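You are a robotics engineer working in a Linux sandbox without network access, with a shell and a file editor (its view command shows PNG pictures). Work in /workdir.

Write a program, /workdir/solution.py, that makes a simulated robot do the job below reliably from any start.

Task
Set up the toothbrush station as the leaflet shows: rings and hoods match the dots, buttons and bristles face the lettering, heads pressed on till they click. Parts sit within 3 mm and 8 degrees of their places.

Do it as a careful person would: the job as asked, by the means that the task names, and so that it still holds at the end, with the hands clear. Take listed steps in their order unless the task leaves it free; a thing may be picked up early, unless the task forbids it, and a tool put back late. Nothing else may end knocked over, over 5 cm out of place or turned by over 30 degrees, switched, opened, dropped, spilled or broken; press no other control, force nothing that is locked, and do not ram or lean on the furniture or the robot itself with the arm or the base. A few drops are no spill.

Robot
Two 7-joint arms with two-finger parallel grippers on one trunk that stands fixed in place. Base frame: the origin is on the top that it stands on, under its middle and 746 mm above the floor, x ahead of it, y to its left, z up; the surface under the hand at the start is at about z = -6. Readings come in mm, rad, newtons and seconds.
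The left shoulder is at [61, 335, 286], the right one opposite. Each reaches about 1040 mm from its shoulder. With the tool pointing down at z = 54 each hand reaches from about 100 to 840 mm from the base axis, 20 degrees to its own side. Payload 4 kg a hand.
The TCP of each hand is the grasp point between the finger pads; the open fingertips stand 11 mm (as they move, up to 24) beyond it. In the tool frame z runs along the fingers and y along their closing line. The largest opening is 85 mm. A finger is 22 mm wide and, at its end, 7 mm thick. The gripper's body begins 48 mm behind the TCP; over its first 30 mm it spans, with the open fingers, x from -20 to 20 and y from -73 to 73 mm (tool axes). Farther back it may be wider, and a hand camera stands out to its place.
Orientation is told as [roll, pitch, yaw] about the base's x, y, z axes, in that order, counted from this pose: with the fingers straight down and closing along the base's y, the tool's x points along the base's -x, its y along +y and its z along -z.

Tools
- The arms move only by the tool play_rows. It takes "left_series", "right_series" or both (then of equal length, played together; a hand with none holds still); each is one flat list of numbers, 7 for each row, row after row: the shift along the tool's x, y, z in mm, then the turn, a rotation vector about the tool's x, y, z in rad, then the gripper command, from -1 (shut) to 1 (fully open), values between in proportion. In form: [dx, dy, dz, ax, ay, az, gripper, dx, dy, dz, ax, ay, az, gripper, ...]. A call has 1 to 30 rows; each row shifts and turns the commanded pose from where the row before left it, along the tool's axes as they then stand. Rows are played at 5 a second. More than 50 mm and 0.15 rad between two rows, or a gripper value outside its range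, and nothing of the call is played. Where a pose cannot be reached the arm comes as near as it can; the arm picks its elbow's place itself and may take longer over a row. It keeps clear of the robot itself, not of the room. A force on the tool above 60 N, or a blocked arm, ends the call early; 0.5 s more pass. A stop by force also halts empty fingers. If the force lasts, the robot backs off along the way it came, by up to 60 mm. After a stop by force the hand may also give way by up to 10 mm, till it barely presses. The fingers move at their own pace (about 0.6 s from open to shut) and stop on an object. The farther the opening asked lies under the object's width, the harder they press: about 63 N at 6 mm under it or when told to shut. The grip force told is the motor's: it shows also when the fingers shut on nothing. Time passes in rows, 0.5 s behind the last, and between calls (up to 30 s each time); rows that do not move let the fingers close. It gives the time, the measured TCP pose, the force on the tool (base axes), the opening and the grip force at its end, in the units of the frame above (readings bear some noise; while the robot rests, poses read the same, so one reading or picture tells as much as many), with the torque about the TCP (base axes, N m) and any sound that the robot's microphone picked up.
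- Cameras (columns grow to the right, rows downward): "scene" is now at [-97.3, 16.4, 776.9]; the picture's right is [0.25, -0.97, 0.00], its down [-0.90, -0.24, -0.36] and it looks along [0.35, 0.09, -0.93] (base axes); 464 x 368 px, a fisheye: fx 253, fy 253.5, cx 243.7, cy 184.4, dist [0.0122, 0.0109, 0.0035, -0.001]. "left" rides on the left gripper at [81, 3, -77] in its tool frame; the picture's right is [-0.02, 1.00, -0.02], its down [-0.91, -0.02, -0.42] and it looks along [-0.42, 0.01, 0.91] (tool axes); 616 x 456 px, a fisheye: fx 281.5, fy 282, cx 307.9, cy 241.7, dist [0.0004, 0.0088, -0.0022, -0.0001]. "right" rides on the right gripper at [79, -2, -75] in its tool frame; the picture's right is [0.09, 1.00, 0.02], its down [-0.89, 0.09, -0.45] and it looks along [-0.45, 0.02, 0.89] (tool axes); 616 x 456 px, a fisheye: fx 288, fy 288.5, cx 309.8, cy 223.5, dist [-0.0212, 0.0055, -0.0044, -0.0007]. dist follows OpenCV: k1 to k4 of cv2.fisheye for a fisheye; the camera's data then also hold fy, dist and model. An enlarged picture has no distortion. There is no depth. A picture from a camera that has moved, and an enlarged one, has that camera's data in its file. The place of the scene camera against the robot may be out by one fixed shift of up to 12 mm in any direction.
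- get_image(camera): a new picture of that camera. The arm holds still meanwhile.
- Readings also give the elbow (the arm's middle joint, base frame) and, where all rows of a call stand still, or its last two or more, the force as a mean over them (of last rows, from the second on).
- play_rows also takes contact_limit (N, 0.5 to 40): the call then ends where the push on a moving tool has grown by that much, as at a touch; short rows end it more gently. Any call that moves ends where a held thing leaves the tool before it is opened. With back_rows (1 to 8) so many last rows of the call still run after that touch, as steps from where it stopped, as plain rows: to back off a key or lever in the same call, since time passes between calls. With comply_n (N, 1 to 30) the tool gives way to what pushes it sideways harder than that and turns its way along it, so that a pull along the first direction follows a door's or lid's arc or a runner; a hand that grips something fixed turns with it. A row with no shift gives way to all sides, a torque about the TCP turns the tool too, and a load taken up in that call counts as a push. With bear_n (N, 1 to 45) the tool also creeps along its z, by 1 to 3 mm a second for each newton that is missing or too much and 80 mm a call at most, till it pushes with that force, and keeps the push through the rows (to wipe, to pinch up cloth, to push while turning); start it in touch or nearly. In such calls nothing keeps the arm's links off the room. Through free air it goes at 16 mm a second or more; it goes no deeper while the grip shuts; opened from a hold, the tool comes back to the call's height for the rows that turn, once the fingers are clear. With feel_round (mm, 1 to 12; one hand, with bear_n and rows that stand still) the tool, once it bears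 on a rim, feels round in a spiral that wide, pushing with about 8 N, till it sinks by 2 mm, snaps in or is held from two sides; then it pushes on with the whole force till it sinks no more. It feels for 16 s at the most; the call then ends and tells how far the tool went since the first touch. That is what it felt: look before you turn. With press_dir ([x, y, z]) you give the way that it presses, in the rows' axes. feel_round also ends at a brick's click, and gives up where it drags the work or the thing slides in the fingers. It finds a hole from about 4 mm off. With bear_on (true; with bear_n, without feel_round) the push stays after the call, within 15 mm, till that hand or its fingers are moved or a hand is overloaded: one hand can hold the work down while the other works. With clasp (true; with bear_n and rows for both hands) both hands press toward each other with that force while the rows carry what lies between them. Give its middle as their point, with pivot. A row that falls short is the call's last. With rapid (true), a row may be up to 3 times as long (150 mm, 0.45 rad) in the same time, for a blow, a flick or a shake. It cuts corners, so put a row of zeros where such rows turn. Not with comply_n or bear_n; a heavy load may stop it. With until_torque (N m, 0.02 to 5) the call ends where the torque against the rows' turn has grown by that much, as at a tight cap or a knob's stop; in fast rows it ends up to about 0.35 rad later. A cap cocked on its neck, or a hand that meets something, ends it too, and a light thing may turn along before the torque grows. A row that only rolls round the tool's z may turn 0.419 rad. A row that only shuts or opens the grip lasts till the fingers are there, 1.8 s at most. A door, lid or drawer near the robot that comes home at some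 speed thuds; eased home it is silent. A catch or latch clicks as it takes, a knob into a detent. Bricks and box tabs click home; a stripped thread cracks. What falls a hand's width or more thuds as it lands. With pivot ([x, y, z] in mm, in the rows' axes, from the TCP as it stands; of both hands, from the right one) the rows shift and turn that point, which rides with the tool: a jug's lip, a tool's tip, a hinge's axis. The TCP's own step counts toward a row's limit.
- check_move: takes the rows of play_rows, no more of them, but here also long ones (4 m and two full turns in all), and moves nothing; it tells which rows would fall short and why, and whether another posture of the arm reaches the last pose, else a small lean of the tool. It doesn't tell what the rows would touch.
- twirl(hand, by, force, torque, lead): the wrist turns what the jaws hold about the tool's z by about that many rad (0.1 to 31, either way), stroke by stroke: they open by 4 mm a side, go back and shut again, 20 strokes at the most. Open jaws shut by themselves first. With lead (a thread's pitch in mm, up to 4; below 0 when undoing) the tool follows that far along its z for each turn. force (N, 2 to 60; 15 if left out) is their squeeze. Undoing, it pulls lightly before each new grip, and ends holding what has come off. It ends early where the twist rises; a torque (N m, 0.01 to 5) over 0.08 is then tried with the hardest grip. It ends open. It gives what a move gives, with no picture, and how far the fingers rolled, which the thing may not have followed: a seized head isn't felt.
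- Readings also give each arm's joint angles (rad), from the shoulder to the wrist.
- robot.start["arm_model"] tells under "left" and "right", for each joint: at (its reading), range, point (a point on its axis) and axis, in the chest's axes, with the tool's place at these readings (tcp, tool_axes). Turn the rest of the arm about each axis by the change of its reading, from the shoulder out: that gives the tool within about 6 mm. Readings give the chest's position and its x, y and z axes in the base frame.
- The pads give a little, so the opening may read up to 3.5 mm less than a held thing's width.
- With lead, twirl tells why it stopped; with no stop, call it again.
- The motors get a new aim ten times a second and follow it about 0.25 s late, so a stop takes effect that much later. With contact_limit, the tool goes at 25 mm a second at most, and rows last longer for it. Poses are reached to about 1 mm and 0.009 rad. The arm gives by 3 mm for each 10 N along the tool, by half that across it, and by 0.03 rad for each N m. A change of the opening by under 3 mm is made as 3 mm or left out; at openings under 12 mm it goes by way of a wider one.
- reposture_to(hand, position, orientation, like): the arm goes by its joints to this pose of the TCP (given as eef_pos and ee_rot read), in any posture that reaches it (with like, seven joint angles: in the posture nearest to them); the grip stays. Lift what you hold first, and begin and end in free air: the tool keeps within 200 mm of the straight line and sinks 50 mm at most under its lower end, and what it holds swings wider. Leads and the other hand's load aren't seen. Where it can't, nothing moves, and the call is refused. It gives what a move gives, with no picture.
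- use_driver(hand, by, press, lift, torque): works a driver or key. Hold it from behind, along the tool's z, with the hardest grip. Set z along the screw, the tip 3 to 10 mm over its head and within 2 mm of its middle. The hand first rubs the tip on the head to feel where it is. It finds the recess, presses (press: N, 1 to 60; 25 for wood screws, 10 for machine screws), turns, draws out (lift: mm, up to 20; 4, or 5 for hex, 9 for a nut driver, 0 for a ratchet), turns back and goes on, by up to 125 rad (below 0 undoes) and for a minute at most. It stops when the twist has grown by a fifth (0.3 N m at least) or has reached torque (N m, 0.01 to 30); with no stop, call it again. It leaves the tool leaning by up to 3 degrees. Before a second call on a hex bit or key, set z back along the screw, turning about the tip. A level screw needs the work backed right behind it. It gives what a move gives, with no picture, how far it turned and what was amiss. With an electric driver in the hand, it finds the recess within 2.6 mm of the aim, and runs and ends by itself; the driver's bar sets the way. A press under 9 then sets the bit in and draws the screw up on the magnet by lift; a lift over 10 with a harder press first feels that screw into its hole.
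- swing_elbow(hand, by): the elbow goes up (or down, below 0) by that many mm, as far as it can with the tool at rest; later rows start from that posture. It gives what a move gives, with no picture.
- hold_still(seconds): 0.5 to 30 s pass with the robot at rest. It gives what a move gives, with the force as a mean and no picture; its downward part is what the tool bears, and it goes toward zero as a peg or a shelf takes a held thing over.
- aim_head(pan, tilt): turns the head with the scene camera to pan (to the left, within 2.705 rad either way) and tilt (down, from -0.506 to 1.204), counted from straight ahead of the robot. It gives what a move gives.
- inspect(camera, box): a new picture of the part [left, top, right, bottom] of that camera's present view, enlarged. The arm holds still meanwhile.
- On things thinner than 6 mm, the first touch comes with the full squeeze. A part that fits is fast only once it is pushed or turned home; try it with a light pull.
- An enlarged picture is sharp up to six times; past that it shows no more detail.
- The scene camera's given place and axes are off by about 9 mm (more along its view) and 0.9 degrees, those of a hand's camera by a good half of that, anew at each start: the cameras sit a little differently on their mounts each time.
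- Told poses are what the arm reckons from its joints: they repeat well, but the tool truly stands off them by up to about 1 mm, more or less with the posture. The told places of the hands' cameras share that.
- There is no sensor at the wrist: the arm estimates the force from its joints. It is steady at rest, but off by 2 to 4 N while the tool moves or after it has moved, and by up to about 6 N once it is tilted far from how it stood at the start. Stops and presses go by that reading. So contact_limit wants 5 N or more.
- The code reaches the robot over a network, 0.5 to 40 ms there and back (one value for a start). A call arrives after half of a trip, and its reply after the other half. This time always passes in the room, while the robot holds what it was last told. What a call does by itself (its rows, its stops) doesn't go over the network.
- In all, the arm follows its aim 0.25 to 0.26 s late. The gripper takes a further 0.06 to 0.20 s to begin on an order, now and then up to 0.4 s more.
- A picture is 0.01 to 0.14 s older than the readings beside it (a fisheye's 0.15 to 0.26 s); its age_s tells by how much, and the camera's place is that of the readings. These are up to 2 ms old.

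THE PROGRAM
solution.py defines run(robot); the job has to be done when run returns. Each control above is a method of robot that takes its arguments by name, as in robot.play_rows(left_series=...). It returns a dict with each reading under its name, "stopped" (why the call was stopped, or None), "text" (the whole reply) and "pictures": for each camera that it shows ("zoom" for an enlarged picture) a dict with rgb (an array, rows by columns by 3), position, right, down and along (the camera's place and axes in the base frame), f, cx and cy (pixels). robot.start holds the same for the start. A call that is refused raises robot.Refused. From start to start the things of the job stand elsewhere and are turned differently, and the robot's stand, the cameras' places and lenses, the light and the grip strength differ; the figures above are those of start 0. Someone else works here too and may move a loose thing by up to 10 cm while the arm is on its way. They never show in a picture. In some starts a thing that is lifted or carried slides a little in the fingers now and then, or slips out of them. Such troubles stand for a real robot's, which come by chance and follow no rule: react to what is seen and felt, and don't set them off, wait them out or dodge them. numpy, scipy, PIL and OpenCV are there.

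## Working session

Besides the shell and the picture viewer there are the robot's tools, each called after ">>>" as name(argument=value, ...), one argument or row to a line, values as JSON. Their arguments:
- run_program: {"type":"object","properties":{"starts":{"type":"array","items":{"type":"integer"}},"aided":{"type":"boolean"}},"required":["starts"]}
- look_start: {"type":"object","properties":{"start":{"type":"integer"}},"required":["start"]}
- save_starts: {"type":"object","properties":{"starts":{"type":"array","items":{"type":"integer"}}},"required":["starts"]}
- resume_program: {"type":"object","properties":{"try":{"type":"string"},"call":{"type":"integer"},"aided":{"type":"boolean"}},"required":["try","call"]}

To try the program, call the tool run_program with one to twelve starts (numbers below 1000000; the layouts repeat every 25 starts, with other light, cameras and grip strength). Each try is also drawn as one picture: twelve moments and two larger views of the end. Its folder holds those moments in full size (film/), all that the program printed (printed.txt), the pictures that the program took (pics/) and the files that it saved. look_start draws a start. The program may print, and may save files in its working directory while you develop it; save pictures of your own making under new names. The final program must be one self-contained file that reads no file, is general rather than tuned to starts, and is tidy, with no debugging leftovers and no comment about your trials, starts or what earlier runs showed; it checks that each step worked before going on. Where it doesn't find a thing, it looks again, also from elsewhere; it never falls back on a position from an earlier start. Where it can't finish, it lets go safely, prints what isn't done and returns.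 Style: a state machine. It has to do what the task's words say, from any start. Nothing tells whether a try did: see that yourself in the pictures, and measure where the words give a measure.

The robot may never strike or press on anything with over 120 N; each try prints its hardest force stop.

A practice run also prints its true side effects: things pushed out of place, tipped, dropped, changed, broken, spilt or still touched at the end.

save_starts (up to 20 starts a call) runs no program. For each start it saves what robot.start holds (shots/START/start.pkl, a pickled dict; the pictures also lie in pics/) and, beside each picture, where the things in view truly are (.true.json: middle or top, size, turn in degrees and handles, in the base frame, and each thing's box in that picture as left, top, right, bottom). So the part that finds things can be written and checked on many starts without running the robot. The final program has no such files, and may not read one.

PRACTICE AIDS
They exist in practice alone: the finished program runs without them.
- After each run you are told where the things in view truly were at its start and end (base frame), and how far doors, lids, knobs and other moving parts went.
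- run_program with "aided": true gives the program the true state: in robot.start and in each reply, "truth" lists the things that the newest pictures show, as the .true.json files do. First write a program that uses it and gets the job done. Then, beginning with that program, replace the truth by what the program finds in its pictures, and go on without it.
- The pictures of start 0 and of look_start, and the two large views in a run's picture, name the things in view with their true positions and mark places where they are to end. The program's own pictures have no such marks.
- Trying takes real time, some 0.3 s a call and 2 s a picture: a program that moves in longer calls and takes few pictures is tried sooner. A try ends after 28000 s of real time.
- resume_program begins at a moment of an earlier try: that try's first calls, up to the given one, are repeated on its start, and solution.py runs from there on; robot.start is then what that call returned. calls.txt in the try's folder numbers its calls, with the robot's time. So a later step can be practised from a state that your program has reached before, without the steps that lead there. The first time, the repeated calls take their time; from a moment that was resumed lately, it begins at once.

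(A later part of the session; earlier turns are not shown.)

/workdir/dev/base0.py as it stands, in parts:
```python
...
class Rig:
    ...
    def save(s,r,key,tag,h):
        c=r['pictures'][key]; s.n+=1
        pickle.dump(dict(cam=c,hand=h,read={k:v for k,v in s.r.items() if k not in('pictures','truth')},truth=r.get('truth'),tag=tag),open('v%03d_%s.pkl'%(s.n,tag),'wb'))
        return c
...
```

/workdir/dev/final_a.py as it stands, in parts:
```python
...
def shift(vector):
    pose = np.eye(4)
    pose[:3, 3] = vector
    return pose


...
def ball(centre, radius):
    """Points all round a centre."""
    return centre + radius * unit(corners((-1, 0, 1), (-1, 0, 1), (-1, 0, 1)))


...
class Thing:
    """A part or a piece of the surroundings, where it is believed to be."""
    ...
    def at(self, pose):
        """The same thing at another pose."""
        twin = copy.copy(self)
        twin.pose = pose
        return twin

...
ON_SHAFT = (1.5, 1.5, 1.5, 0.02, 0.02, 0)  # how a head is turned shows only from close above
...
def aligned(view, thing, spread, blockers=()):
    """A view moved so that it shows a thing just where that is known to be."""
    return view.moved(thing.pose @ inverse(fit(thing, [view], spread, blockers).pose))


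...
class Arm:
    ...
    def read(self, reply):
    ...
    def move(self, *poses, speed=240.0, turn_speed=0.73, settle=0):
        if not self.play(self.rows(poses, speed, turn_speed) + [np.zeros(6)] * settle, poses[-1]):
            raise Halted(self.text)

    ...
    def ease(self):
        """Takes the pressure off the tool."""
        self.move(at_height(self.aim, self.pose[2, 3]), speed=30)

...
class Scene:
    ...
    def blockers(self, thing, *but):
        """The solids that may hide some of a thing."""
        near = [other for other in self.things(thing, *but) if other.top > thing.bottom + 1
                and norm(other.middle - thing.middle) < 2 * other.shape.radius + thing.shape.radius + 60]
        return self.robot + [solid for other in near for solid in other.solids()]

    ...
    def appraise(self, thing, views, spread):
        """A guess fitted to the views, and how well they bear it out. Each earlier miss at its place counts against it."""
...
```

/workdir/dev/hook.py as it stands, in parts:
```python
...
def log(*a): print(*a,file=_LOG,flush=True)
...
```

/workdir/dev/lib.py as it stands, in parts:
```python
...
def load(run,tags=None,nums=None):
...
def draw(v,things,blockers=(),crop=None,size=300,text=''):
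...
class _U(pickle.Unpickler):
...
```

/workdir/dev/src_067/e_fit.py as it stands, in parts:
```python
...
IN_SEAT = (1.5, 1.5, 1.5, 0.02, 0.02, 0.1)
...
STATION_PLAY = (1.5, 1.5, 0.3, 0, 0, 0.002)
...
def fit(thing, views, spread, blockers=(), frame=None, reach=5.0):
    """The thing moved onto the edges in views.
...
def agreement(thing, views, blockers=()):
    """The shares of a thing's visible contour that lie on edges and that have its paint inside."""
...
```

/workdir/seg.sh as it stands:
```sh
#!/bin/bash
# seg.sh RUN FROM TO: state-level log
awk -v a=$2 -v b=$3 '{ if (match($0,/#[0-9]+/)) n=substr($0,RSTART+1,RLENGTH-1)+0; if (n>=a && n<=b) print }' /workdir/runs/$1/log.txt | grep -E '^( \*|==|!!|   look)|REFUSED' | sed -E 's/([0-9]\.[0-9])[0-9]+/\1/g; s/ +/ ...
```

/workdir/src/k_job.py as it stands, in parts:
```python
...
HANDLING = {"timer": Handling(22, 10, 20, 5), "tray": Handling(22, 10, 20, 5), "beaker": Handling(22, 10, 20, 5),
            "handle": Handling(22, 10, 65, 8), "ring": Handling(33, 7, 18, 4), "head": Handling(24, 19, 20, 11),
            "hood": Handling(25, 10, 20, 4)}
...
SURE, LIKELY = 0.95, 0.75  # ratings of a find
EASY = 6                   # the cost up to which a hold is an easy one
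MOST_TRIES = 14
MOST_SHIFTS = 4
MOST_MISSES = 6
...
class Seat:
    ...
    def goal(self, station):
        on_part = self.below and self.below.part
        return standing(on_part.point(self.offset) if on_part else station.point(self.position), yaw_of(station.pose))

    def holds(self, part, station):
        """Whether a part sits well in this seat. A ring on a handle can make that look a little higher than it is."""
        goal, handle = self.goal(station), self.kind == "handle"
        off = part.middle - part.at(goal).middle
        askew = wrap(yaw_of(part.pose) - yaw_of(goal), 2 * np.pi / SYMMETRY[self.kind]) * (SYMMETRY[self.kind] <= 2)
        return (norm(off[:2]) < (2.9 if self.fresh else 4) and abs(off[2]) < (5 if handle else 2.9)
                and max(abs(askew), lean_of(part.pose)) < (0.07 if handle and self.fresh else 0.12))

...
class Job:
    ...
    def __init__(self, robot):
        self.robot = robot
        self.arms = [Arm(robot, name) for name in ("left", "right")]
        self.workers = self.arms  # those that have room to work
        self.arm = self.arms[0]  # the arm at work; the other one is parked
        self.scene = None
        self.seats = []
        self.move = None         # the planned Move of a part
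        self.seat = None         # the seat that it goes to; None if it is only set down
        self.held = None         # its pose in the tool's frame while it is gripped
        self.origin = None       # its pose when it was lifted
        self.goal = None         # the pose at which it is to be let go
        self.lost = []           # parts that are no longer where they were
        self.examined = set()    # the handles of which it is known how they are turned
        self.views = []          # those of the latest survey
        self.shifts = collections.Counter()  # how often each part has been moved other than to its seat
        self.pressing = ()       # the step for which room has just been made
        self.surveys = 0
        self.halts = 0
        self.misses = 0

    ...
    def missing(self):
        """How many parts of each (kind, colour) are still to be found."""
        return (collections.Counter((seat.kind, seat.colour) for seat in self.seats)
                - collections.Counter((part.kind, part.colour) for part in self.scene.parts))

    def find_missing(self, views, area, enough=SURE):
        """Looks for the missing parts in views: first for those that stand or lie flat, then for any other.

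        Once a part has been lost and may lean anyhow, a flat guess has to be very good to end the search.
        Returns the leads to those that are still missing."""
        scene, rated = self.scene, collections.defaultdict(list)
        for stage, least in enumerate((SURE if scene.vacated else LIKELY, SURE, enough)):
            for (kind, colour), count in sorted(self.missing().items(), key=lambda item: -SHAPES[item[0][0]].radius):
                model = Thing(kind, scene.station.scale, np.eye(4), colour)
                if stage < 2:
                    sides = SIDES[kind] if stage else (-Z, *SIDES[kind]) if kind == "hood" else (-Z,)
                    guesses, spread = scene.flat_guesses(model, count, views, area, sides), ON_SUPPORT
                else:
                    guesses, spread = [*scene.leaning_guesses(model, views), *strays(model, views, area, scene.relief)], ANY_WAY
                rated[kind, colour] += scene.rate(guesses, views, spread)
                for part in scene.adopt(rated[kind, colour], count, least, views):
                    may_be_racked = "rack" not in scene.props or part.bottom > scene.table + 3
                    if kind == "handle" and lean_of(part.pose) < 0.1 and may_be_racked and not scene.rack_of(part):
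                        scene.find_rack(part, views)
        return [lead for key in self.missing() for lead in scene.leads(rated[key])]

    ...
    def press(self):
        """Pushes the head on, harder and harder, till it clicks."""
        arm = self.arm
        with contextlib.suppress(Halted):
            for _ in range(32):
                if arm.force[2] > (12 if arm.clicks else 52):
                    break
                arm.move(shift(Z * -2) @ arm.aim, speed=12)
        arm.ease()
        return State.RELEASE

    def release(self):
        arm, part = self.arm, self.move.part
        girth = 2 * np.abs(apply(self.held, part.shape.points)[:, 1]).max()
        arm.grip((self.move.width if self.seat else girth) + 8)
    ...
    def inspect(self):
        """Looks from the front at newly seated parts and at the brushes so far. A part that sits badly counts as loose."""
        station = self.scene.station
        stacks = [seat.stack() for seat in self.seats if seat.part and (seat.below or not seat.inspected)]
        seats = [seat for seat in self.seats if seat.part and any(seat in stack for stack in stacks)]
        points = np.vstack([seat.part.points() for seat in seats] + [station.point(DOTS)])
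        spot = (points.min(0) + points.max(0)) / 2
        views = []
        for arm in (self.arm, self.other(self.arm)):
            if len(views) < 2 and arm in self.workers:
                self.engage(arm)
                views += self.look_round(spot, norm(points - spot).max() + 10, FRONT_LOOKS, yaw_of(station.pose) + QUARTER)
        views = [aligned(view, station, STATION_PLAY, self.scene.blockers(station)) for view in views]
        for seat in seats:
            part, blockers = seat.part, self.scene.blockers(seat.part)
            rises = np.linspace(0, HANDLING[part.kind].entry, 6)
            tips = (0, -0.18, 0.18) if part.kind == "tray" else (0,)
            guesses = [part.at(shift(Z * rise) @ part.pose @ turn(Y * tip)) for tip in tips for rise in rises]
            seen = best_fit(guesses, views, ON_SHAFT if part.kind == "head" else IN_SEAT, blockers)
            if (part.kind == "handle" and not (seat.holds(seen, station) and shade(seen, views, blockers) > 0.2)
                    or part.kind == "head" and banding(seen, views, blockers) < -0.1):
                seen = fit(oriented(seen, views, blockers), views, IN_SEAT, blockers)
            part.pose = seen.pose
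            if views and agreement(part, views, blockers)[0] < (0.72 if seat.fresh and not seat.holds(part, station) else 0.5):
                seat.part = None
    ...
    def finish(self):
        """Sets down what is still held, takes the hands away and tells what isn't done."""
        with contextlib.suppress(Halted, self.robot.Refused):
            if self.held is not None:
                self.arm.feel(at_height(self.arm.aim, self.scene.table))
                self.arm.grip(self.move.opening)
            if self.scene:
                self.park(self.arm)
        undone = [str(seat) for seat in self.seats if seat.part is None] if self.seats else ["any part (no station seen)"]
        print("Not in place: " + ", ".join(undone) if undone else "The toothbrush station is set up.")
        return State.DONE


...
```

```bash
cd /workdir; ./seg.sh 070_start215 690 730 190; echo; ./seg.sh 070_start215 1225 1470 190 | grep -v "inspect.*OK"; grep -n "yellow hood" runs/070_start215/log.txt | cut -c1-150
```

```text
#690 #694  * inspect head OK [-1.0 0.4 0. ] 1.4° lean 0.0° [0.8 0.9 ] 
 * inspect head OK [-0.7 0.2 0. ] 1.5° lean 0.0° [0.8 0.9] 
 * inspect head OK [-0.2 0.0 0. ] -0.3° lean 0.0° [0.7 0.9] 
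 * inspect head OK [-1.1 -0.4 0. ] 1.4° lean 0.0° [0.8 0.8] 
== #694 yellow ring left cost 27.4 tilt 0.8 0.8 w 21.8 36 grasp [ 9.4 -0. 24.2] (366.4 -52.5 138.1 | 71.9° lean 0.1°) cpu 1.5
#699  * track yellow ring True [ 5.1 1.7 -0.0] 0.0° [0.7 0.4] 
#701  * track yellow ring False [0. 0. 0.] 0.0° [0.3 0.5] 
!! approach -> SEARCH #701 yellow ring ['yellow ring']
#704 #708 #711 #714 #718 #721 #724 #728 !! missing ring yellow []
!! search -> SURVEY #728 yellow ring []

#1225 #1229 #1233 #1237 !! found yellow ring (275.1 -392.0 25.6 | 171.0° lean 126.7°) 
== #1237 yellow ring DETOUR !! right cost 40.2 tilt 0.6 0.1 w 21.8 38 grasp [-17.6 -0.5 1.0] (275.1 -392.0 25.6 | 171.0° lean 126.7°) cpu 36.5
#1241  * track yellow ring True [-2.4 -0.5 -0. ] 2.0° [0.7 0.7] 
#1243  * track yellow ring True [-0.6 -5.6 -0.0] 12.7° [0.6 0.5] 
!! approach -> CHOOSE #1243 yellow ring []
== #1243 yellow ring DETOUR !! right cost 40.2 tilt 0.6 0.1 w 21.8 38 grasp [-17.7 0.6 0.9] (272.0 -398.1 25.5 | -174.2° lean 126.7°) cpu 38.8
#1245  * track yellow ring True [0.3 4.7 0. ] -9.6° [0.7 0.7] 
#1247  * track yellow ring True [-0.1 -3.6 -0.1] -2.5° [0.6 0.6] 
#1256 #1257  * aim yellow ring foot [ 3.8 1.1 12.4] rot [-1.3 11.7 1.8] [0.7 0.6] goal [0. 0. 0.]
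 * insert yellow ring [ 0.2 -0.2 14.9] RELEASE clicks 0
#1262  * track yellow ring True [ 5.9 -1.4 0.0] 10.4° [0.8 0.9] 
== #1262 yellow ring DETOUR !! right cost 33.3 tilt 0.0 0.0 w 9.0 23 grasp [ 9.3 -12.3 4.4] (152.3 75.9 1.4 | -43.2° lean 90.0°) cpu 37.7
#1266  * track yellow ring True [ 3.6 -4.7 0.0] -7.3° [0.6 0.8] 
#1268  * track yellow ring False [0. 0. 0.] 0.0° [0.2 0. ] 
!! approach -> SEARCH #1268 yellow ring ['yellow ring']
#1274 #1277 #1281 #1285 #1289 !! found yellow ring (110.5 105.6 -0.5 | -12.1° lean 63.6°) 
== #1289 yellow ring left cost 24.0 tilt 0.3 0.8 w 21.8 40 grasp [15.4 1.3 24.2] (110.5 105.6 -0.5 | -12.1° lean 63.6°) cpu 0.2
#1293  * track yellow ring True [-3.0 3.3 -0.0] -7.9° [0.5 0.8] 
#1295  * track yellow ring True [ 2.1 -1.0 0.0] -12.1° [0.7 0.9] 
!! approach -> CHOOSE #1295 yellow ring []
== #1295 yellow ring DETOUR !! right cost 37.9 tilt 0.2 0.2 w 21.8 40 grasp [18.2 1.2 10.8] (109.6 108.0 -0.5 | -32.1° lean 63.6°) cpu 36.9
#1300  * track yellow ring True [ 2.8 -0.5 -0.0] -10.2° [0.6 0.7] 
#1302  * track yellow ring True [ 3.1 2.4 -0.1 ] 3.2° [0.7 0.5] 
#1310 #1311  * aim yellow ring foot [-1.4 -0.1 -0.0] rot [ 0.1 -0.6 -0.1] [0.7 0.3] goal [0. 0. 0.]
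 * insert yellow ring [-0.7 0.1 5.9] RELEASE clicks 0
#1316  * track yellow ring True [-0.5 1.0 -0.0] -5.7° [0.8 0.8] 
== #1316 yellow ring left cost 24.1 tilt 0.7 0.8 w 21.8 38 grasp [-15.6 -0.7 24.2] (149.0 85.5 1.4 | 0.7° lean 90.0°) cpu 0.3
#1321  * track yellow ring False [0. 0. 0.] 0.0° [0.4 0.8] 
#1323  * track yellow ring True [-0.2 -6.0 0.0] 5.4° [0.7 0.9] 
#1331 #1332  * aim yellow ring foot [3.3 1.1 3.4] rot [-0.5 10.6 0.0] [0.7 0.4] goal [ 0.4 -0.1 0. ]
 * insert yellow ring [ 1.4 0.3 13.8] AIM clicks 0
!! insert -> AIM #1334 yellow ring []
#1336 #1337  * aim yellow ring foot [ 1.0 0.9 -0.0] rot [-0.4 0.4 0.2] [0.7 0.6] goal [-1.3 0.7 0. ]
 * insert yellow ring [ 1.0 -0.2 15.6] AIM clicks 0
!! insert -> AIM #1339 yellow ring []
#1341 #1342  * aim yellow ring foot [-12.7 2.2 9.9] rot [-1.0 -9.9 -0.3] [0.8 0.6] goal [-2.6 0.2 0. ]
 * insert yellow ring [ 1.1 -1. -0.8] RELEASE clicks 0
#1347  * track yellow ring True [0. 0. 0.] 0.0° [0.8 0.6] 
== #1354 blue hood right cost 10.8 tilt 0.5 0.5 w 19.7 34 grasp [-0. 6.3 28.8] (234.7 -263.0 -9.6 | 59.4° lean 0.0°) cpu 0.3
#1359 !! approach -> SEARCH #1359 blue hood ['blue hood']
#1363 #1367 #1371 #1375 !! found blue hood (222.3 -209.6 -9.4 | 56.2° lean 0.0°) 
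== #1375 blue hood left cost 9.3 tilt 0.0 0.0 w 19.7 34 grasp [-0. 0. 30.4] (222.3 -209.6 -9.4 | 56.2° lean 0.0°) cpu 0.3
#1380  * track blue hood True [ 0.2 1.5 -0. ] 2.7° [0.8 0.7] 
#1382  * track blue hood True [-0.0 0.0 0.0] -0.0° [0.9 0.6] 
#1390 #1391  * aim blue hood foot [ 0.0 -0.3 0.1] rot [ 0.1 0.2 -0.2] [0.8 0.1] goal [1.4 0.8 0.0]
 * insert blue hood [ 0.7 -0.1 -1.1] RELEASE clicks 0
#1396  * track blue hood True [ 0.1 0.3 -0.1] 0.6° [0.9 0.7] 
== #1396 green hood right cost 8.2 tilt 0.0 0.0 w 22.9 37 grasp [ 0. 0. 30.3] (214.8 -25.6 -9.4 | 73.7° lean 0.0°) cpu 0.2
#1401  * track green hood True [-0.6 -1.5 0.0] -0.8° [0.8 0.8] 
#1403  * track green hood True [0.0 0.0 0.1] 0.2° [0.8 0.7] 
#1411 #1412  * aim green hood foot [-0.3 1.3 -0.4 ] rot [-0.4 1.3 0.0] [0.8 0.2] goal [ 1.6 -0.5 0.0]
 * insert green hood [ 0.1 0.1 -0.2] RELEASE clicks 0
#1417  * track green hood True [0.1 0.6 0.0] -0.6° [0.9 0.7] 
== #1417 yellow hood right cost 10.9 tilt 0.2 0.2 w 19.7 34 grasp [-0. 3.2 30.0] (274.3 -396.5 -9.7 | 88.8° lean 0.0°) cpu 0.1
#1419 !! approach -> SEARCH #1419 yellow hood ['yellow hood']
#1423 #1427 #1431 #1435 !! missing hood yellow []
== #1435 red hood right cost 10.0 tilt 0.0 0.0 w 19.7 34 grasp [-0. 0. 30.4] (604.6 -414.8 -7.9 | 121.4° lean 0.0°) cpu 0.1
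#1439  * track red hood True [-2.2 0.1 -0.0] 1.8° [0.8 0.7 ] 
#1441  * track red hood True [-0. -0. 0.0] -0.0° [0.9 0.7] 
#1449 #1450  * aim red hood foot [-0.7 1.1 -0.2] rot [0.1 0.5 0.5 ] [0.8 0.1] goal [-1.4 -0.9 0.1]
 * insert red hood [0.4 0.2 0.7] RELEASE clicks 0
#1455  * track red hood True [-0.9 0.3 0.0] -0.1° [0.9 0.8 ] 
211: = yellow hood (274.3 -396.5 -9.7 | 88.8° lean 0.0°)  
2497:== #1417 yellow hood  right cost 10.9 tilt 0.25 0.25 w 19.7 34 grasp [-0.    3.26 30.07] (274.3 -396.5 -9.7 | 88.8° lean 0.0°) cpu 0.1
2502:!! approach -> SEARCH #1419 yellow hood ['yellow hood']
```

```bash
cd /workdir/dev; ls ../runs/070_start215/job06[6-9]* | xargs -n1 basename | tr '\n' ' '; cat > t94.py <<'E'
from lib import *
import lib
from PIL import Image
run='070_start215'
j=lib._U(open(glob.glob(f'/workdir/runs/{run}/job068*_INSPECT.pkl')[0],'rb')).load(); S=j.scene.station
V=[aligned(v,S,STATION_PLAY,j.scene.blockers(S)) for v in load(run,nums=[690,694])]
rows=[]
for seat in j.seats:
    if seat.kind not in('handle','ring'): continue
    part,b=seat.part,j.scene.blockers(seat.part)
    G=[part.at(shift(Z*r)@part.pose) for r in np.linspace(0,HANDLING[part.kind].entry,6)]
    F=[fit(g,V,IN_SEAT,b) for g in G[:3]]
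    print(part,[( (f.middle-part.middle).round(1).tolist(),np.round(agreement(f,V,b),2).tolist()) for f in F])
    if part.colour=='yellow':
        for f in F[:2]: rows.append(np.hstack([draw(v,[f],b,crop=ball(part.middle,22),size=280) for v in V]))
Image.fromarray(np.hstack(rows)).save('/tmp/a.png')
E
python t94.py; sed -n '/^def agreement/,/^def best_fit/p' ../src/e_fit.py
```

```text
job0660_APPROACH.pkl job0673_INSERT.pkl job0683_RELEASE.pkl job0686_INSPECT.pkl job0694_APPROACH.pkl job0694_CHOOSE.pkl handle [([0.3, 0.4, 0.7], [0.77, 0.82]), ([-0.8, 0.7, 3.6], [0.82, 0.82]), ([-2.0, 0.9, 6.5], [0.8, 0.84])]
handle [([0.7, 0.3, 1.0], [0.81, 0.9]), ([-0.3, 0.3, 3.8], [0.87, 0.89]), ([-1.4, 0.4, 6.6], [0.82, 0.91])]
handle [([0.5, 0.1, 0.9], [0.83, 0.87]), ([-0.5, -0.1, 3.7], [0.9, 0.9]), ([-1.5, -0.3, 6.4], [0.82, 0.88])]
handle [([-0.1, 1.2, 0.7], [0.83, 0.83]), ([-1.0, 0.9, 3.6], [0.86, 0.86]), ([-1.9, 0.5, 6.3], [0.78, 0.87])]
blue ring [([0.2, 0.7, 0.8], [0.75, 0.64]), ([-1.6, 1.2, 4.5], [0.75, 0.67]), ([-0.8, 1.4, 13.0], [0.43, 0.03])]
green ring [([0.8, 0.3, 1.2], [0.78, 0.76]), ([-1.1, 0.4, 5.0], [0.78, 0.74]), ([-0.3, 0.6, 13.5], [0.51, 0.1])]
yellow ring [([0.5, 0.2, 1.1], [0.74, 0.61]), ([-1.3, -0.2, 5.0], [0.8, 0.66]), ([-0.4, -0.1, 13.0], [0.51, 0.04])]
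red ring [([-0.5, 1.8, 0.7], [0.74, 0.73]), ([-2.2, 1.0, 4.5], [0.73, 0.72]), ([-0.8, 1.2, 13.3], [0.44, 0.1])]
def agreement(thing, views, blockers=()):
    """The shares of a thing's visible contour that lie on edges and that have its paint inside."""
    hits, paints = [], []
    for view in views:
        edge = contour(thing, view, blockers)
        if len(edge.points) < 6:
            continue
        offsets, strength = edges_near(view, edge, 1.5)
        blur = blur_of(view, edge)
        hits += list((np.minimum(1.5 * strength, 1) * np.exp(-0.25 * (offsets / blur[:, None]) ** 2)).max(1))
        depth = (blur + 0.7) * view.pixels_per_mm(edge.points)
        if thing.paint in (*HUES, *GREYS):
            inside = view.project(edge.points) - edge.normals * depth[:, None]
            paints += list(view.share(thing.paint, inside)[edge.painted])
    return sum(hits) / (len(hits) + 3), sum(paints) / (len(paints) + 3)


def best_fit(guesses, views, spread, blockers=(), frame=None):
```

View /tmp/a.png

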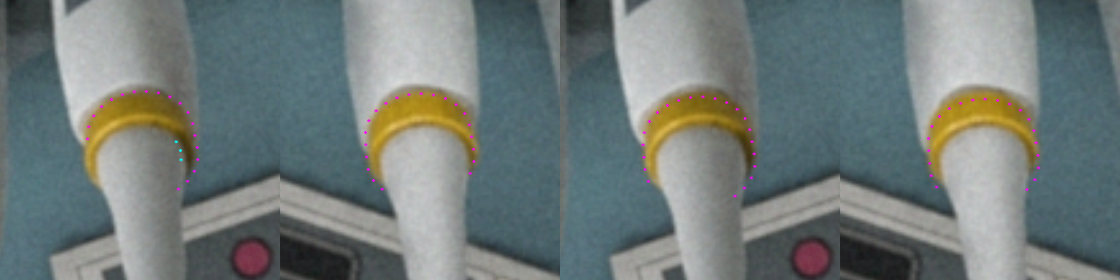

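```bash
cd /workdir; sed -n 95,279p src/j_scene.py; sed -n '/^def strays/,/^def aligned/p' src/f_find.py
```

```text
        near = norm(plane - self.station.middle) < 480
        counts, (edges, _) = np.histogramdd(tints[:, near].reshape(-1, 2), 200, [(-1, 1)] * 2, weights=shares[:, near].ravel())
        own = edges[list(np.unravel_index(cv2.GaussianBlur(counts, None, 4).argmax(), counts.shape))]
        votes = np.float32((ramp(norm(tints - own), 0.14, 0.02) * shares).sum(0))
        turns = [standing(self.station.middle, yaw) @ shift(-self.station.middle)
                 for yaw in yaw_of(self.station.pose) + np.arange(-0.3, 0.3, 0.01)]
        scores = np.array([cv2.blur(sample(votes, (apply(turned, plane)[..., :2] - area[0]) / step),
                                    [round(2 * half / step) for half in TOP_HALVES]) for turned in turns])
        which, *cell = np.unravel_index((scores * (norm(plane - self.station.middle) < 130)).argmax(), scores.shape)
        self.lay_top(turns[which] @ shift(plane[tuple(cell)] - (X + Y) * step / 2))

    def find_leaflet(self, views):
        """The leaflet stands behind the station and faces about the same way."""
        model = spun(resting(Thing("leaflet", 1.0, np.eye(4)), -Z), yaw_of(self.station.pose) - 0.55)
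        guesses = [model.at(shift(place) @ model.pose) for place in self.station.point(corners((-270, -90, 90, 270), (240, 400), [0]))]
        rough, standout = max((close_in(guess, best_views(guess, views, 12), period=1.3) for guess in guesses),
                              key=lambda found: found[1])
        if standout > 0.35:
            views = best_views(rough, views, 12)
            sizes = [rough.grown(share).at(rough.pose @ shift(X * share * end))
                     for share in (0, -0.04, 0.04, -0.08, 0.08, -0.12, 0.12) for end in (-210, 210)]
            self.props["leaflet"] = max((fit(size, views, (5, 5, 0, 0, 0, 0.05), reach=6) for size in sizes),
                                        key=lambda leaflet: agreement(leaflet, views)[0])

    def find_board(self, views):
        """The board is the wooden rectangle of about its size."""
        step, size = 2.0, np.ptp(SHAPES["board"].points, axis=0)
        wood = (coverage("wood", views, self.area, step, [self.table + size[2]]) > 0.4).astype(np.uint8)
        for operation, cells in ((cv2.MORPH_OPEN, 3), (cv2.MORPH_CLOSE, 21), (cv2.MORPH_OPEN, 41)):
            wood = cv2.morphologyEx(wood, operation, cv2.getStructuringElement(cv2.MORPH_ELLIPSE, (cells, cells)))
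        for border in cv2.findContours(wood, cv2.RETR_EXTERNAL, cv2.CHAIN_APPROX_NONE)[0]:
            centre, sides, angle = cv2.minAreaRect(border)
            scale = np.r_[max(sides) * step, min(sides) * step, size[2]] / size
            if np.abs(scale - 1).max() < 0.25:
                yaw = np.radians(angle) + QUARTER * (sides[0] < sides[1])
                self.props["board"] = Thing("board", scale, standing((*(self.area[0] + step * np.array(centre)), self.table), yaw))

    def find_rack(self, handle, views):
        """Finds the rack round a handle that stands in it.

        If it has turned about that handle, so have the others; if it stands elsewhere, they have to be found anew."""
        foot, old = handle.pose[:3, 3], self.rack_of(handle)
        model = Thing("rack", self.station.scale, np.eye(4))
        sockets = [apply(inverse(old.pose), foot)] if old else model.point(RACK_SOCKETS[:2])
        yaws = yaw_of(old.pose) + np.arange(-1, 1, 0.05) if old else np.arange(0, 2 * np.pi, 0.05)
        guesses = [model.at(at_height(standing(foot, yaw) @ shift(-socket), self.table)) for socket in sockets for yaw in yaws]
        views = best_views(handle, views, 6, self.robot)
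        standouts = np.array([contrast(guess, views, np.zeros((1, 3)), 4)[0] for guess in guesses])
        if standouts.max() > 0.25:
            rack = fit(guesses[standouts.argmax()], views, (2, 2, 0, 0, 0, 0.03), self.blockers(handle, old) + handle.solids())
            for part in [part for part in self.parts if part is not handle and self.rack_of(part)]:
                if old:
                    part.pose = rack.pose @ inverse(old.pose) @ part.pose
                else:
                    self.parts.remove(part)
            self.props["rack"] = rack

    def floors(self, model, area):
        """Where a part may rest: (height, area, test of a place) for the table and the top of each prop."""
        tops = {kind: Prism(prop.points()) for kind, prop in self.props.items()}
        yield self.table, area, lambda place: all(top.beside(place) > -8 for top in tops.values())
        if model.kind == "handle" and lean_of(model.pose) < 0.1:
            yield self.table + RACK_SOCKETS[0, 2] * model.scale, area, lambda place: tops["station"].beside(place) > 0
        for kind in tops.keys() - {"leaflet"}:
            within = np.clip(area_round(self.props[kind].points(), 25), *area)
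            if np.ptp(within, axis=0).min() > 20:
                yield tops[kind].top, within, lambda place, top=tops[kind]: top.beside(place) < 10

    def flat_guesses(self, model, count, views, area, sides):
        """Where a part may lie on one of these sides."""
        for side in sides:
            model = resting(model, side)
            period = 2 * np.pi / (SYMMETRY[model.kind] if side[2] else 1)
            for z, within, bears in self.floors(model, area):
                things = (model.at(shift(place + Z * z) @ model.pose) for place in blobs(model, views, within, z) if bears(place))
                for thing in itertools.islice(itertools.filterfalse(self.taken, things), count + 6):
                    thing, standout = close_in(thing, best_views(thing, views, 5, self.robot), self.blockers(thing), period)
                    if standout > 0.15:
                        yield thing

    def leaning_guesses(self, model, views):
        """How a handle may lean in each of the rack's sockets."""
        rack, angles = self.props.get("rack"), np.linspace(-0.28, 0.28, 15)
        for socket in RACK_SOCKETS if rack and model.kind == "handle" else ():
            pivot = standing(rack.point(socket) + Z * 10, yaw_of(rack.pose))
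            guesses = [model.at(pivot @ turn(lean) @ shift(Z * -9)) for lean in corners(angles, angles, [0])]
            near = best_views(model.at(pivot), views, 5, self.robot)
            yield max(guesses, key=lambda guess: contrast(guess, near, np.zeros((1, 3)), 3)[0])

    def appraise(self, thing, views, spread):
        """A guess fitted to the views, and how well they bear it out. Each earlier miss at its place counts against it."""
        views, blockers = best_views(thing, views, 5, self.robot), self.blockers(thing)
        thing = fit(thing, views, spread, blockers, reach=2 * spread[2] + 1.5)
        edges, standout = agreement(thing, views, blockers)[0], contrast(thing, views, np.zeros((1, 3)), 1.2, blockers)[0]
        if thing.kind == "tray":
            standout *= 0.7 + 0.1 * thing.pose[2, 2]
        return Rated(edges + standout / 2 - 0.1 * max(self.misses_at(thing) - 1, 0), thing)

    def rate(self, guesses, views, spread):
        """Appraises guesses. The best one, if it leaves doubt, is nudged about for a better fit."""
        rated = [self.appraise(guess, views, spread) for guess in guesses if not self.taken(guess)]
        for nudge in SCATTER[1:, :6] * spread if rated else ():
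            rating, thing = max(rated, key=lambda entry: entry.rating)
            if 0.4 < rating < 1:
                change = shift(thing.middle + nudge[:3] * thing.shape.radius / 25) @ turn(nudge[3:] / 3) @ shift(-thing.middle)
                rated.append(self.appraise(thing.at(change @ thing.pose), views, spread))
        return rated

    def misses_at(self, thing):
        return sum(norm(thing.middle - spot) < 12 for spot in self.vacated)

    def adopt(self, rated, count, least, views):
        """Adds up to count of the best rated things to the parts, and returns them."""
        found = []
        for rating, thing in sorted(rated, key=lambda entry: -entry.rating):
            if len(found) < count and rating > least and not self.taken(thing):
                thing.pose = oriented(thing, best_views(thing, views, 10, self.robot), self.blockers(thing)).pose
                found.append(thing)
                self.parts.append(thing)
        return found

    def leads(self, rated):
        """The best of the rated things, at two places at most, that are worth a closer look."""
        things = []
        for rating, thing in sorted(rated, key=lambda entry: -entry.rating):
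            if rating > 0.5 and all(norm(thing.middle - other.middle) > 80 for other in things) and not self.taken(thing):
                things.append(thing)
        return things[:2]

    def free_poses(self, part, sides):
        """Poses of a part resting on these sides, at a few places on the table with room round them."""
        plane = grid(np.arange(150, 500, 20), np.arange(-460, 400, 20), self.table)
        room = np.min([-self.top.beside(plane) - 50]
                      + [prism.beside(plane) - min(prism.top, 300) / 6 for prism in self.prisms(part)], 0)
        rests = [resting(part, side).pose for side in sides]
        return [standing(plane[index], yaw) @ rest for index in peaks(room, 5, 25, 5) for rest in rests
                for yaw in np.arange(0, 6.2 / (SYMMETRY[part.kind] if abs(rest[2, 2]) > 0.9 else 1), np.pi / 6)]

    def taken(self, thing):
        """Whether a thing's place is off the table, or filled by a known part, a prop or the robot."""
        solids = self.robot + [solid for part in self.parts for solid in part.solids()]
        return (self.top.beside(thing.middle) > -20 or any(norm(part.middle - thing.middle) < 13 for part in self.parts)
                or self.relief(thing.middle[None], self.props.get("leaflet"), *self.parts)[0] > thing.middle[2]
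                or any(solid.holds(thing.middle, 3) for solid in solids))

    def rack_of(self, part):
        """The rack, if this part stands in it."""
        rack = self.props.get("rack")
        return rack if rack and Prism(rack.points()).gap(part.point([(0, 0, 5)])) < 0 else None

    def rack_rose(self, views, handle, rise):
        """Whether views show that the rack came along with a handle that was raised so far."""
        rack, foot = self.props["rack"], handle.pose[:3, 3]
        ends = rack.point([(-112, 0, 0), (112, 0, 0)])
        hinge = ends[norm(ends - foot).argmax()]
        tipped = shift(hinge) @ turn(np.cross(foot - hinge, Z) * rise / norm(foot - hinge) ** 2) @ shift(-hinge)
        blockers = self.blockers(rack) + [solid for view in views for solid in view.screens]
        guesses = [close_in(rack.at(change @ rack.pose), views, blockers)[0] for change in (np.eye(4), tipped, shift(Z * rise))]
        seen = best_fit([rack, *guesses], views, (2, 2, 1, 0.02, 0.01, 0.03), blockers, shift(foot))
        return (apply(seen.pose @ inverse(rack.pose), foot) - foot)[2] > rise / 2

    def in_sight(self, thing, view):
        """The share of a thing's contour that other things leave open to a view."""
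        return len(contour(thing, view, self.blockers(thing)).points) / (len(contour(thing, view).points) + 1)

    def track(self, thing, views, spread):
        """Fits a thing anew if the last view that can show it has it about there. Returns False if it hasn't."""
        views = [view for view in views if self.in_sight(thing, view) > 0.3]
        if not views:
            return True
        blockers = self.blockers(thing)
        found = best_fit([thing, close_in(thing, views, blockers)[0]], views, spread, blockers)
        edges, paint = agreement(found, views[-1:], blockers)
        there = edges > (0.5 if paint > 0.15 else 0.8)
        if there:
            thing.pose = found.pose
        return there

    def gone(self, thing, view):
        """Whether a view shows a thing's place clearly, and empty."""
        if view.shows(thing.points()).mean() < 0.9 or self.in_sight(thing, view) < 0.7:
            return False
        blockers = self.blockers(thing)
        edges, paint = agreement(fit(thing, [view], ON_SUPPORT, blockers), [view], blockers)
        return edges + paint / 2 < 0.35
def strays(thing, views, area, relief):
    """Guesses of where in an area a thing has come to lie or lean, whichever way."""
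    step = 4.0
    ground, cloud = paint_cloud(thing, views, area, step, 70, relief)
    score = cv2.GaussianBlur(cloud.max(0), (0, 0), 1.2) - cv2.GaussianBlur(cloud.max(0), (0, 0), 6)
    for index in peaks(score, int(thing.shape.radius / step / 1.5), 0.03, 6):
        place = np.r_[area[0] + step * np.array(index[::-1]), ground[index]]
        yield from tumbled(thing, best_views(thing.at(shift(place)), views, 6), place, relief)


def aligned(view, thing, spread, blockers=()):
```

```bash
cd /workdir; python - <<'E'
p='src/k_job.py'; s=open(p).read()
def sub(old,new):
    global s
    assert s.count(old)==1,old
    s=s.replace(old,new)
sub('''EASY = 6                   # the cost up to which a hold is an easy one
''','''EASY = 6                   # the cost up to which a hold is an easy one
PROUD = 8                  # about how far a part stands out, at the least, if it hasn't gone home
''')
sub('''        self.views = []          # those of the latest survey
''','''        self.clicked = set()     # the heads that were heard to click
        self.views = []          # those of the latest survey
''')
sub('''        """Pushes the head on, harder and harder, till it clicks."""
''','''        """Pushes the head on, harder and harder, till it clicks. Without a click it doesn't count as home."""
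''')
sub('''                arm.move(shift(Z * -2) @ arm.aim, speed=12)
        arm.ease()
''','''                arm.move(shift(Z * -2) @ arm.aim, speed=12)
        if arm.clicks:
            self.clicked.add(self.move.part)
        if self.move.part not in self.clicked:
            self.goal = shift(Z * PROUD) @ self.goal
        arm.ease()
''')
sub('''        seats = [seat for seat in self.seats if seat.part and any(seat in stack for stack in stacks)]
''','''        captive = [seat.after for seat in self.seats if seat.part in self.clicked]
        seats = [seat for seat in self.seats if seat.part and seat not in captive and any(seat in stack for stack in stacks)]
''')
sub('''            rises = np.linspace(0, HANDLING[part.kind].entry, 6)
''','''            rises = (0,) if seat.inspected or part in self.clicked else (0, *np.linspace(PROUD, HANDLING[part.kind].entry, 5))
''')
sub('''    def find_missing(self, views, area, enough=SURE):
''','''    def find_seated(self, views):
        """Sees whether a missing part of a brush has dropped into its seat."""
        station = self.scene.station
        for seat in self.seats:
            if seat.below and seat.tries and seat.ready and self.missing()[seat.kind, seat.colour]:
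                rating, part = self.scene.appraise(Thing(seat.kind, station.scale, seat.goal(station), seat.colour), views, ON_SHAFT)
                if rating > SURE:
                    seat.part, seat.inspected = part, False
                    self.scene.parts.append(part)

    def find_missing(self, views, area, enough=SURE):
''')
sub('''        scene, rated = self.scene, collections.defaultdict(list)
''','''        scene, rated = self.scene, collections.defaultdict(list)
        self.find_seated(views)
''')
open(p,'w').write(s)
E
sed -n '/^def best_views/,/^def [a-z_]*(.*/p;' src/f_find.py | head -20; sed -n '/^def contrast/,/^def close_in/p' src/f_find.py
cd dev; cat > t95.py <<'E'
from lib import *
import lib,re
# ratings of brush seats, filled and empty, in search views
for d in sorted(glob.glob('/workdir/runs/070_*')+glob.glob('/workdir/runs/067_*')+glob.glob('/workdir/runs/066_*')):
    run=d.split('/')[-1]; log=open(d+'/log.txt').read()
    for m in re.finditer(r'>> SEARCH #(\d+)\n(.*?)(?=>> )',log,re.S):
        nums=[int(x) for x in re.findall(r'look #(\d+)',m[2])]
        fs=glob.glob(d+'/job%04d_*.pkl'%nums[-1]) if nums else []
        if not fs: continue
        j=lib._U(open(fs[0],'rb')).load(); S=j.scene.station; V=load(run,nums=nums[:4]); o=[]
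        for seat in j.seats:
            if seat.below and seat.after.part and not any(s.after is seat and s.part for s in j.seats):
                r,p=j.scene.appraise(Thing(seat.kind,S.scale,seat.goal(S),seat.colour),V,ON_SHAFT)
                o.append('%s%s %.2f'%('+' if seat.part else '-',seat.kind,r))
        if o: print(run,m[1],' '.join(o))
print(j.scene.appraise(Thing('ring',1,np.eye(4),'red'),[],ON_SHAFT)[0])
E
python t95.py
```

```text
def best_views(thing, views, most=5, blockers=()):
    """The few views that show a thing most fully and sharply."""
    points = thing.points()[::len(thing.shape.points) // 24 + 1]
    worth = []
    for view in views:
        seen = view.shows(points)
        for solid in blockers if seen.any() else ():
            seen &= ~solid.hides(points, view.eye)
        worth.append(seen.mean() ** 2 * view.pixels_per_mm(thing.middle))
    return [views[index] for index in np.argsort(worth)[::-1][:most] if worth[index] > 0.02]


def contrast(thing, views, shifts, depth, blockers=()):
def contrast(thing, views, shifts, depth, blockers=()):
    """For each shift of a thing, how much more of its paint lies inside its contour than outside."""
    total, weight = np.zeros(len(shifts)), 6.0
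    wall = 12 * (thing.kind == "tray")  # its outside may look as black as its inside
    for view in views:
        edge = contour(thing, view, blockers)
        some = np.flatnonzero(edge.painted)[::edge.painted.sum() // 48 + 1]
        pixels = view.project(edge.points[some] + shifts[:, None])
        zoom = view.pixels_per_mm(edge.points[some])[:, None]
        across = edge.normals[some] * np.maximum(depth * zoom, 1.5)
        beyond = pixels + 1.3 * across + edge.normals[some] * zoom * wall
        inside, outside = view.share(thing.paint, np.stack([pixels - across, beyond]))
        seen = view.share("clear", beyond)
        total += ((inside - outside) * seen).sum(1)
        weight = weight + seen.sum(1)
    return total / weight


def close_in(thing, views, blockers=(), period=0.0):
066_start116 684 +ring 0.03 +ring 0.00 +ring 0.00 +ring 0.00 -head 0.35 -head 0.00 -head 0.00 -head 0.00
066_start116 701 +ring 0.00 +ring 0.00 +ring 0.00 +ring 0.00 -head 0.00 -head 0.00 -head 0.00 -head 0.00
066_start116 720 +ring 0.00 +ring 0.00 +ring 0.00 +ring 0.00 -head 0.00 -head 0.00 -head 0.00 -head 0.00
066_start116 800 +ring 0.00 +ring 0.00 +head 0.00 +head 0.00 -head 0.00 -head 0.00 -hood 0.00 -hood 0.00
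066_start118 440 -ring 0.00
066_start118 884 +head 0.00 +hood 0.05 +hood 0.00 +hood 0.00 -hood 0.19
066_start122 858 +ring 0.00 +head 0.00 +head 0.00 +head 0.00 -head 0.00 -hood 0.00 -hood 0.00 -hood 0.00
066_start122 909 +ring 0.00 +head 0.00 +head 0.00 +head 0.00 -head 0.00 -hood 0.00 -hood 0.00 -hood 0.00
066_start122 936 +ring 0.00 +head 0.00 +head 0.00 +head 0.00 -head 0.00 -hood 0.00 -hood 0.00 -hood 0.00
067_start111 844 +head 0.00 +head 0.00 +head 0.00 +head 0.00 -hood 0.00 -hood 0.00 -hood 0.00 -hood 0.00
067_start120 789 +head 0.00 +head 0.00 +hood 0.00 +hood 0.00 -hood 0.00 -hood 0.00
067_start120 813 +head 0.00 +head 0.00 +hood 0.00 +hood 0.00 -hood 0.00 -hood 0.00
067_start121 920 +ring 0.00 +ring 0.00 +ring 0.00 -ring 0.00 -head 0.00 -head 0.00 -head 0.00
067_start121 1150 +head 1.14 +head 1.12 +hood 0.00 +hood 0.97 -hood 0.21 -hood 0.24
067_start124 502 -ring 0.46 -ring 0.45 -ring 0.00 -ring 0.00
070_start201 374 -ring 0.52
070_start204 531 +ring 0.82 +ring 0.00 -ring 0.00 -ring 0.00 -head 0.47 -head 0.69
070_start210 401 -ring 0.00
070_start210 661 +ring 0.00 +ring 0.00 +ring 0.00 +ring 0.00 -head 0.00 -head 0.00 -head 0.00 -head 0.00
070_start210 681 +ring 0.16 +ring 0.00 +ring 0.00 +ring 0.00 -head 0.49 -head 0.00 -head 0.00 -head 0.00
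070_start210 707 +ring 0.11 +ring 0.16 +ring 0.00 +ring 0.00 -head 0.34 -head 0.43 -head 0.43 -head 0.64
070_start213 766 +ring 0.00 +ring 0.00 +head 1.02 +head 0.00 -head 0.00 -head 0.00 -hood 0.16 -hood 0.00
070_start213 923 +head 0.00 +head 0.00 +hood 0.00 +hood 0.00 -hood 0.00 -hood 0.00
070_start215 701 +head 1.27 +head 1.17 +head 1.25 -hood 0.29 -hood 0.38 -hood 0.38 -hood 0.25
070_start215 1268 +head 0.00 +head 0.00 +head 0.00 -hood 0.00 -hood 0.00 -hood 0.00 -hood 0.00
070_start215 1359 +head 0.00 +head 0.00 +head 0.00 +head 0.00 -hood 0.00 -hood 0.00 -hood 0.00 -hood 0.00
070_start215 1419 +head 0.00 +head 0.00 +hood 0.00 +hood 0.00 -hood 0.00 -hood 0.00
0.0
```

```bash
cd /workdir; python - <<'E'
p='src/k_job.py'; s=open(p).read()
old='''        undone = [str(seat) for seat in self.seats if seat.part is None] if self.seats else ["any part (no station seen)"]
        print("Not in place: " + ", ".join(undone) if undone else "The toothbrush station is set up.")
'''
if old in s:
    s=s.replace(old,'''        undone = [str(seat) for seat in self.seats if not (seat.part and seat.holds(seat.part, self.scene.station))]
        if undone or not self.seats:
            print("Not in place:", ", ".join(undone) or "any part (no station seen)")
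        else:
            print("The toothbrush station is set up.")
''')
open(p,'w').write(s)
E
diff -r dev/src_067 src | grep '^>' ; python build.py dev/hook.py; rm -f log.txt
```

```text
> PROUD = 8                  # about how far a part stands out, at the least, if it hasn't gone home
>     def fresh(self):
>         """Whether this is a well whose part is yet to be inspected. Such a part is held to the tightest limits."""
>         return not self.below and not self.inspected
> 
>     @property
>         """Whether a part sits well in this seat. A ring on a handle can make that look a little higher than it is."""
>         goal, handle = self.goal(station), self.kind == "handle"
>         off = part.middle - part.at(goal).middle
>         return (norm(off[:2]) < (2.9 if self.fresh else 4) and abs(off[2]) < (5 if handle else 2.9)
>                 and max(abs(askew), lean_of(part.pose)) < (0.07 if handle and self.fresh else 0.12))
>         self.clicked = set()     # the heads that were heard to click
>     def find_seated(self, views):
>         """Sees whether a missing part of a brush has dropped into its seat."""
>         station = self.scene.station
>         for seat in self.seats:
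>             if seat.below and seat.tries and seat.ready and self.missing()[seat.kind, seat.colour]:
>                 rating, part = self.scene.appraise(Thing(seat.kind, station.scale, seat.goal(station), seat.colour), views, ON_SHAFT)
>                 if rating > SURE:
>                     seat.part, seat.inspected = part, False
>                     self.scene.parts.append(part)
> 
>         self.find_seated(views)
>         """Pushes the head on, harder and harder, till it clicks. Without a click it doesn't count as home."""
>         if arm.clicks:
>             self.clicked.add(self.move.part)
>         if self.move.part not in self.clicked:
>             self.goal = shift(Z * PROUD) @ self.goal
>         captive = [seat.after for seat in self.seats if seat.part in self.clicked]
>         seats = [seat for seat in self.seats if seat.part and seat not in captive and any(seat in stack for stack in stacks)]
>             rises = (0,) if seat.inspected or part in self.clicked else (0, *np.linspace(PROUD, HANDLING[part.kind].entry, 5))
>             if views and agreement(part, views, blockers)[0] < (0.72 if seat.fresh and not seat.holds(part, station) else 0.5):
>         undone = [str(seat) for seat in self.seats if not (seat.part and seat.holds(seat.part, self.scene.station))]
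>         if undone or not self.seats:
>             print("Not in place:", ", ".join(undone) or "any part (no station seen)")
>         else:
>             print("The toothbrush station is set up.")
```

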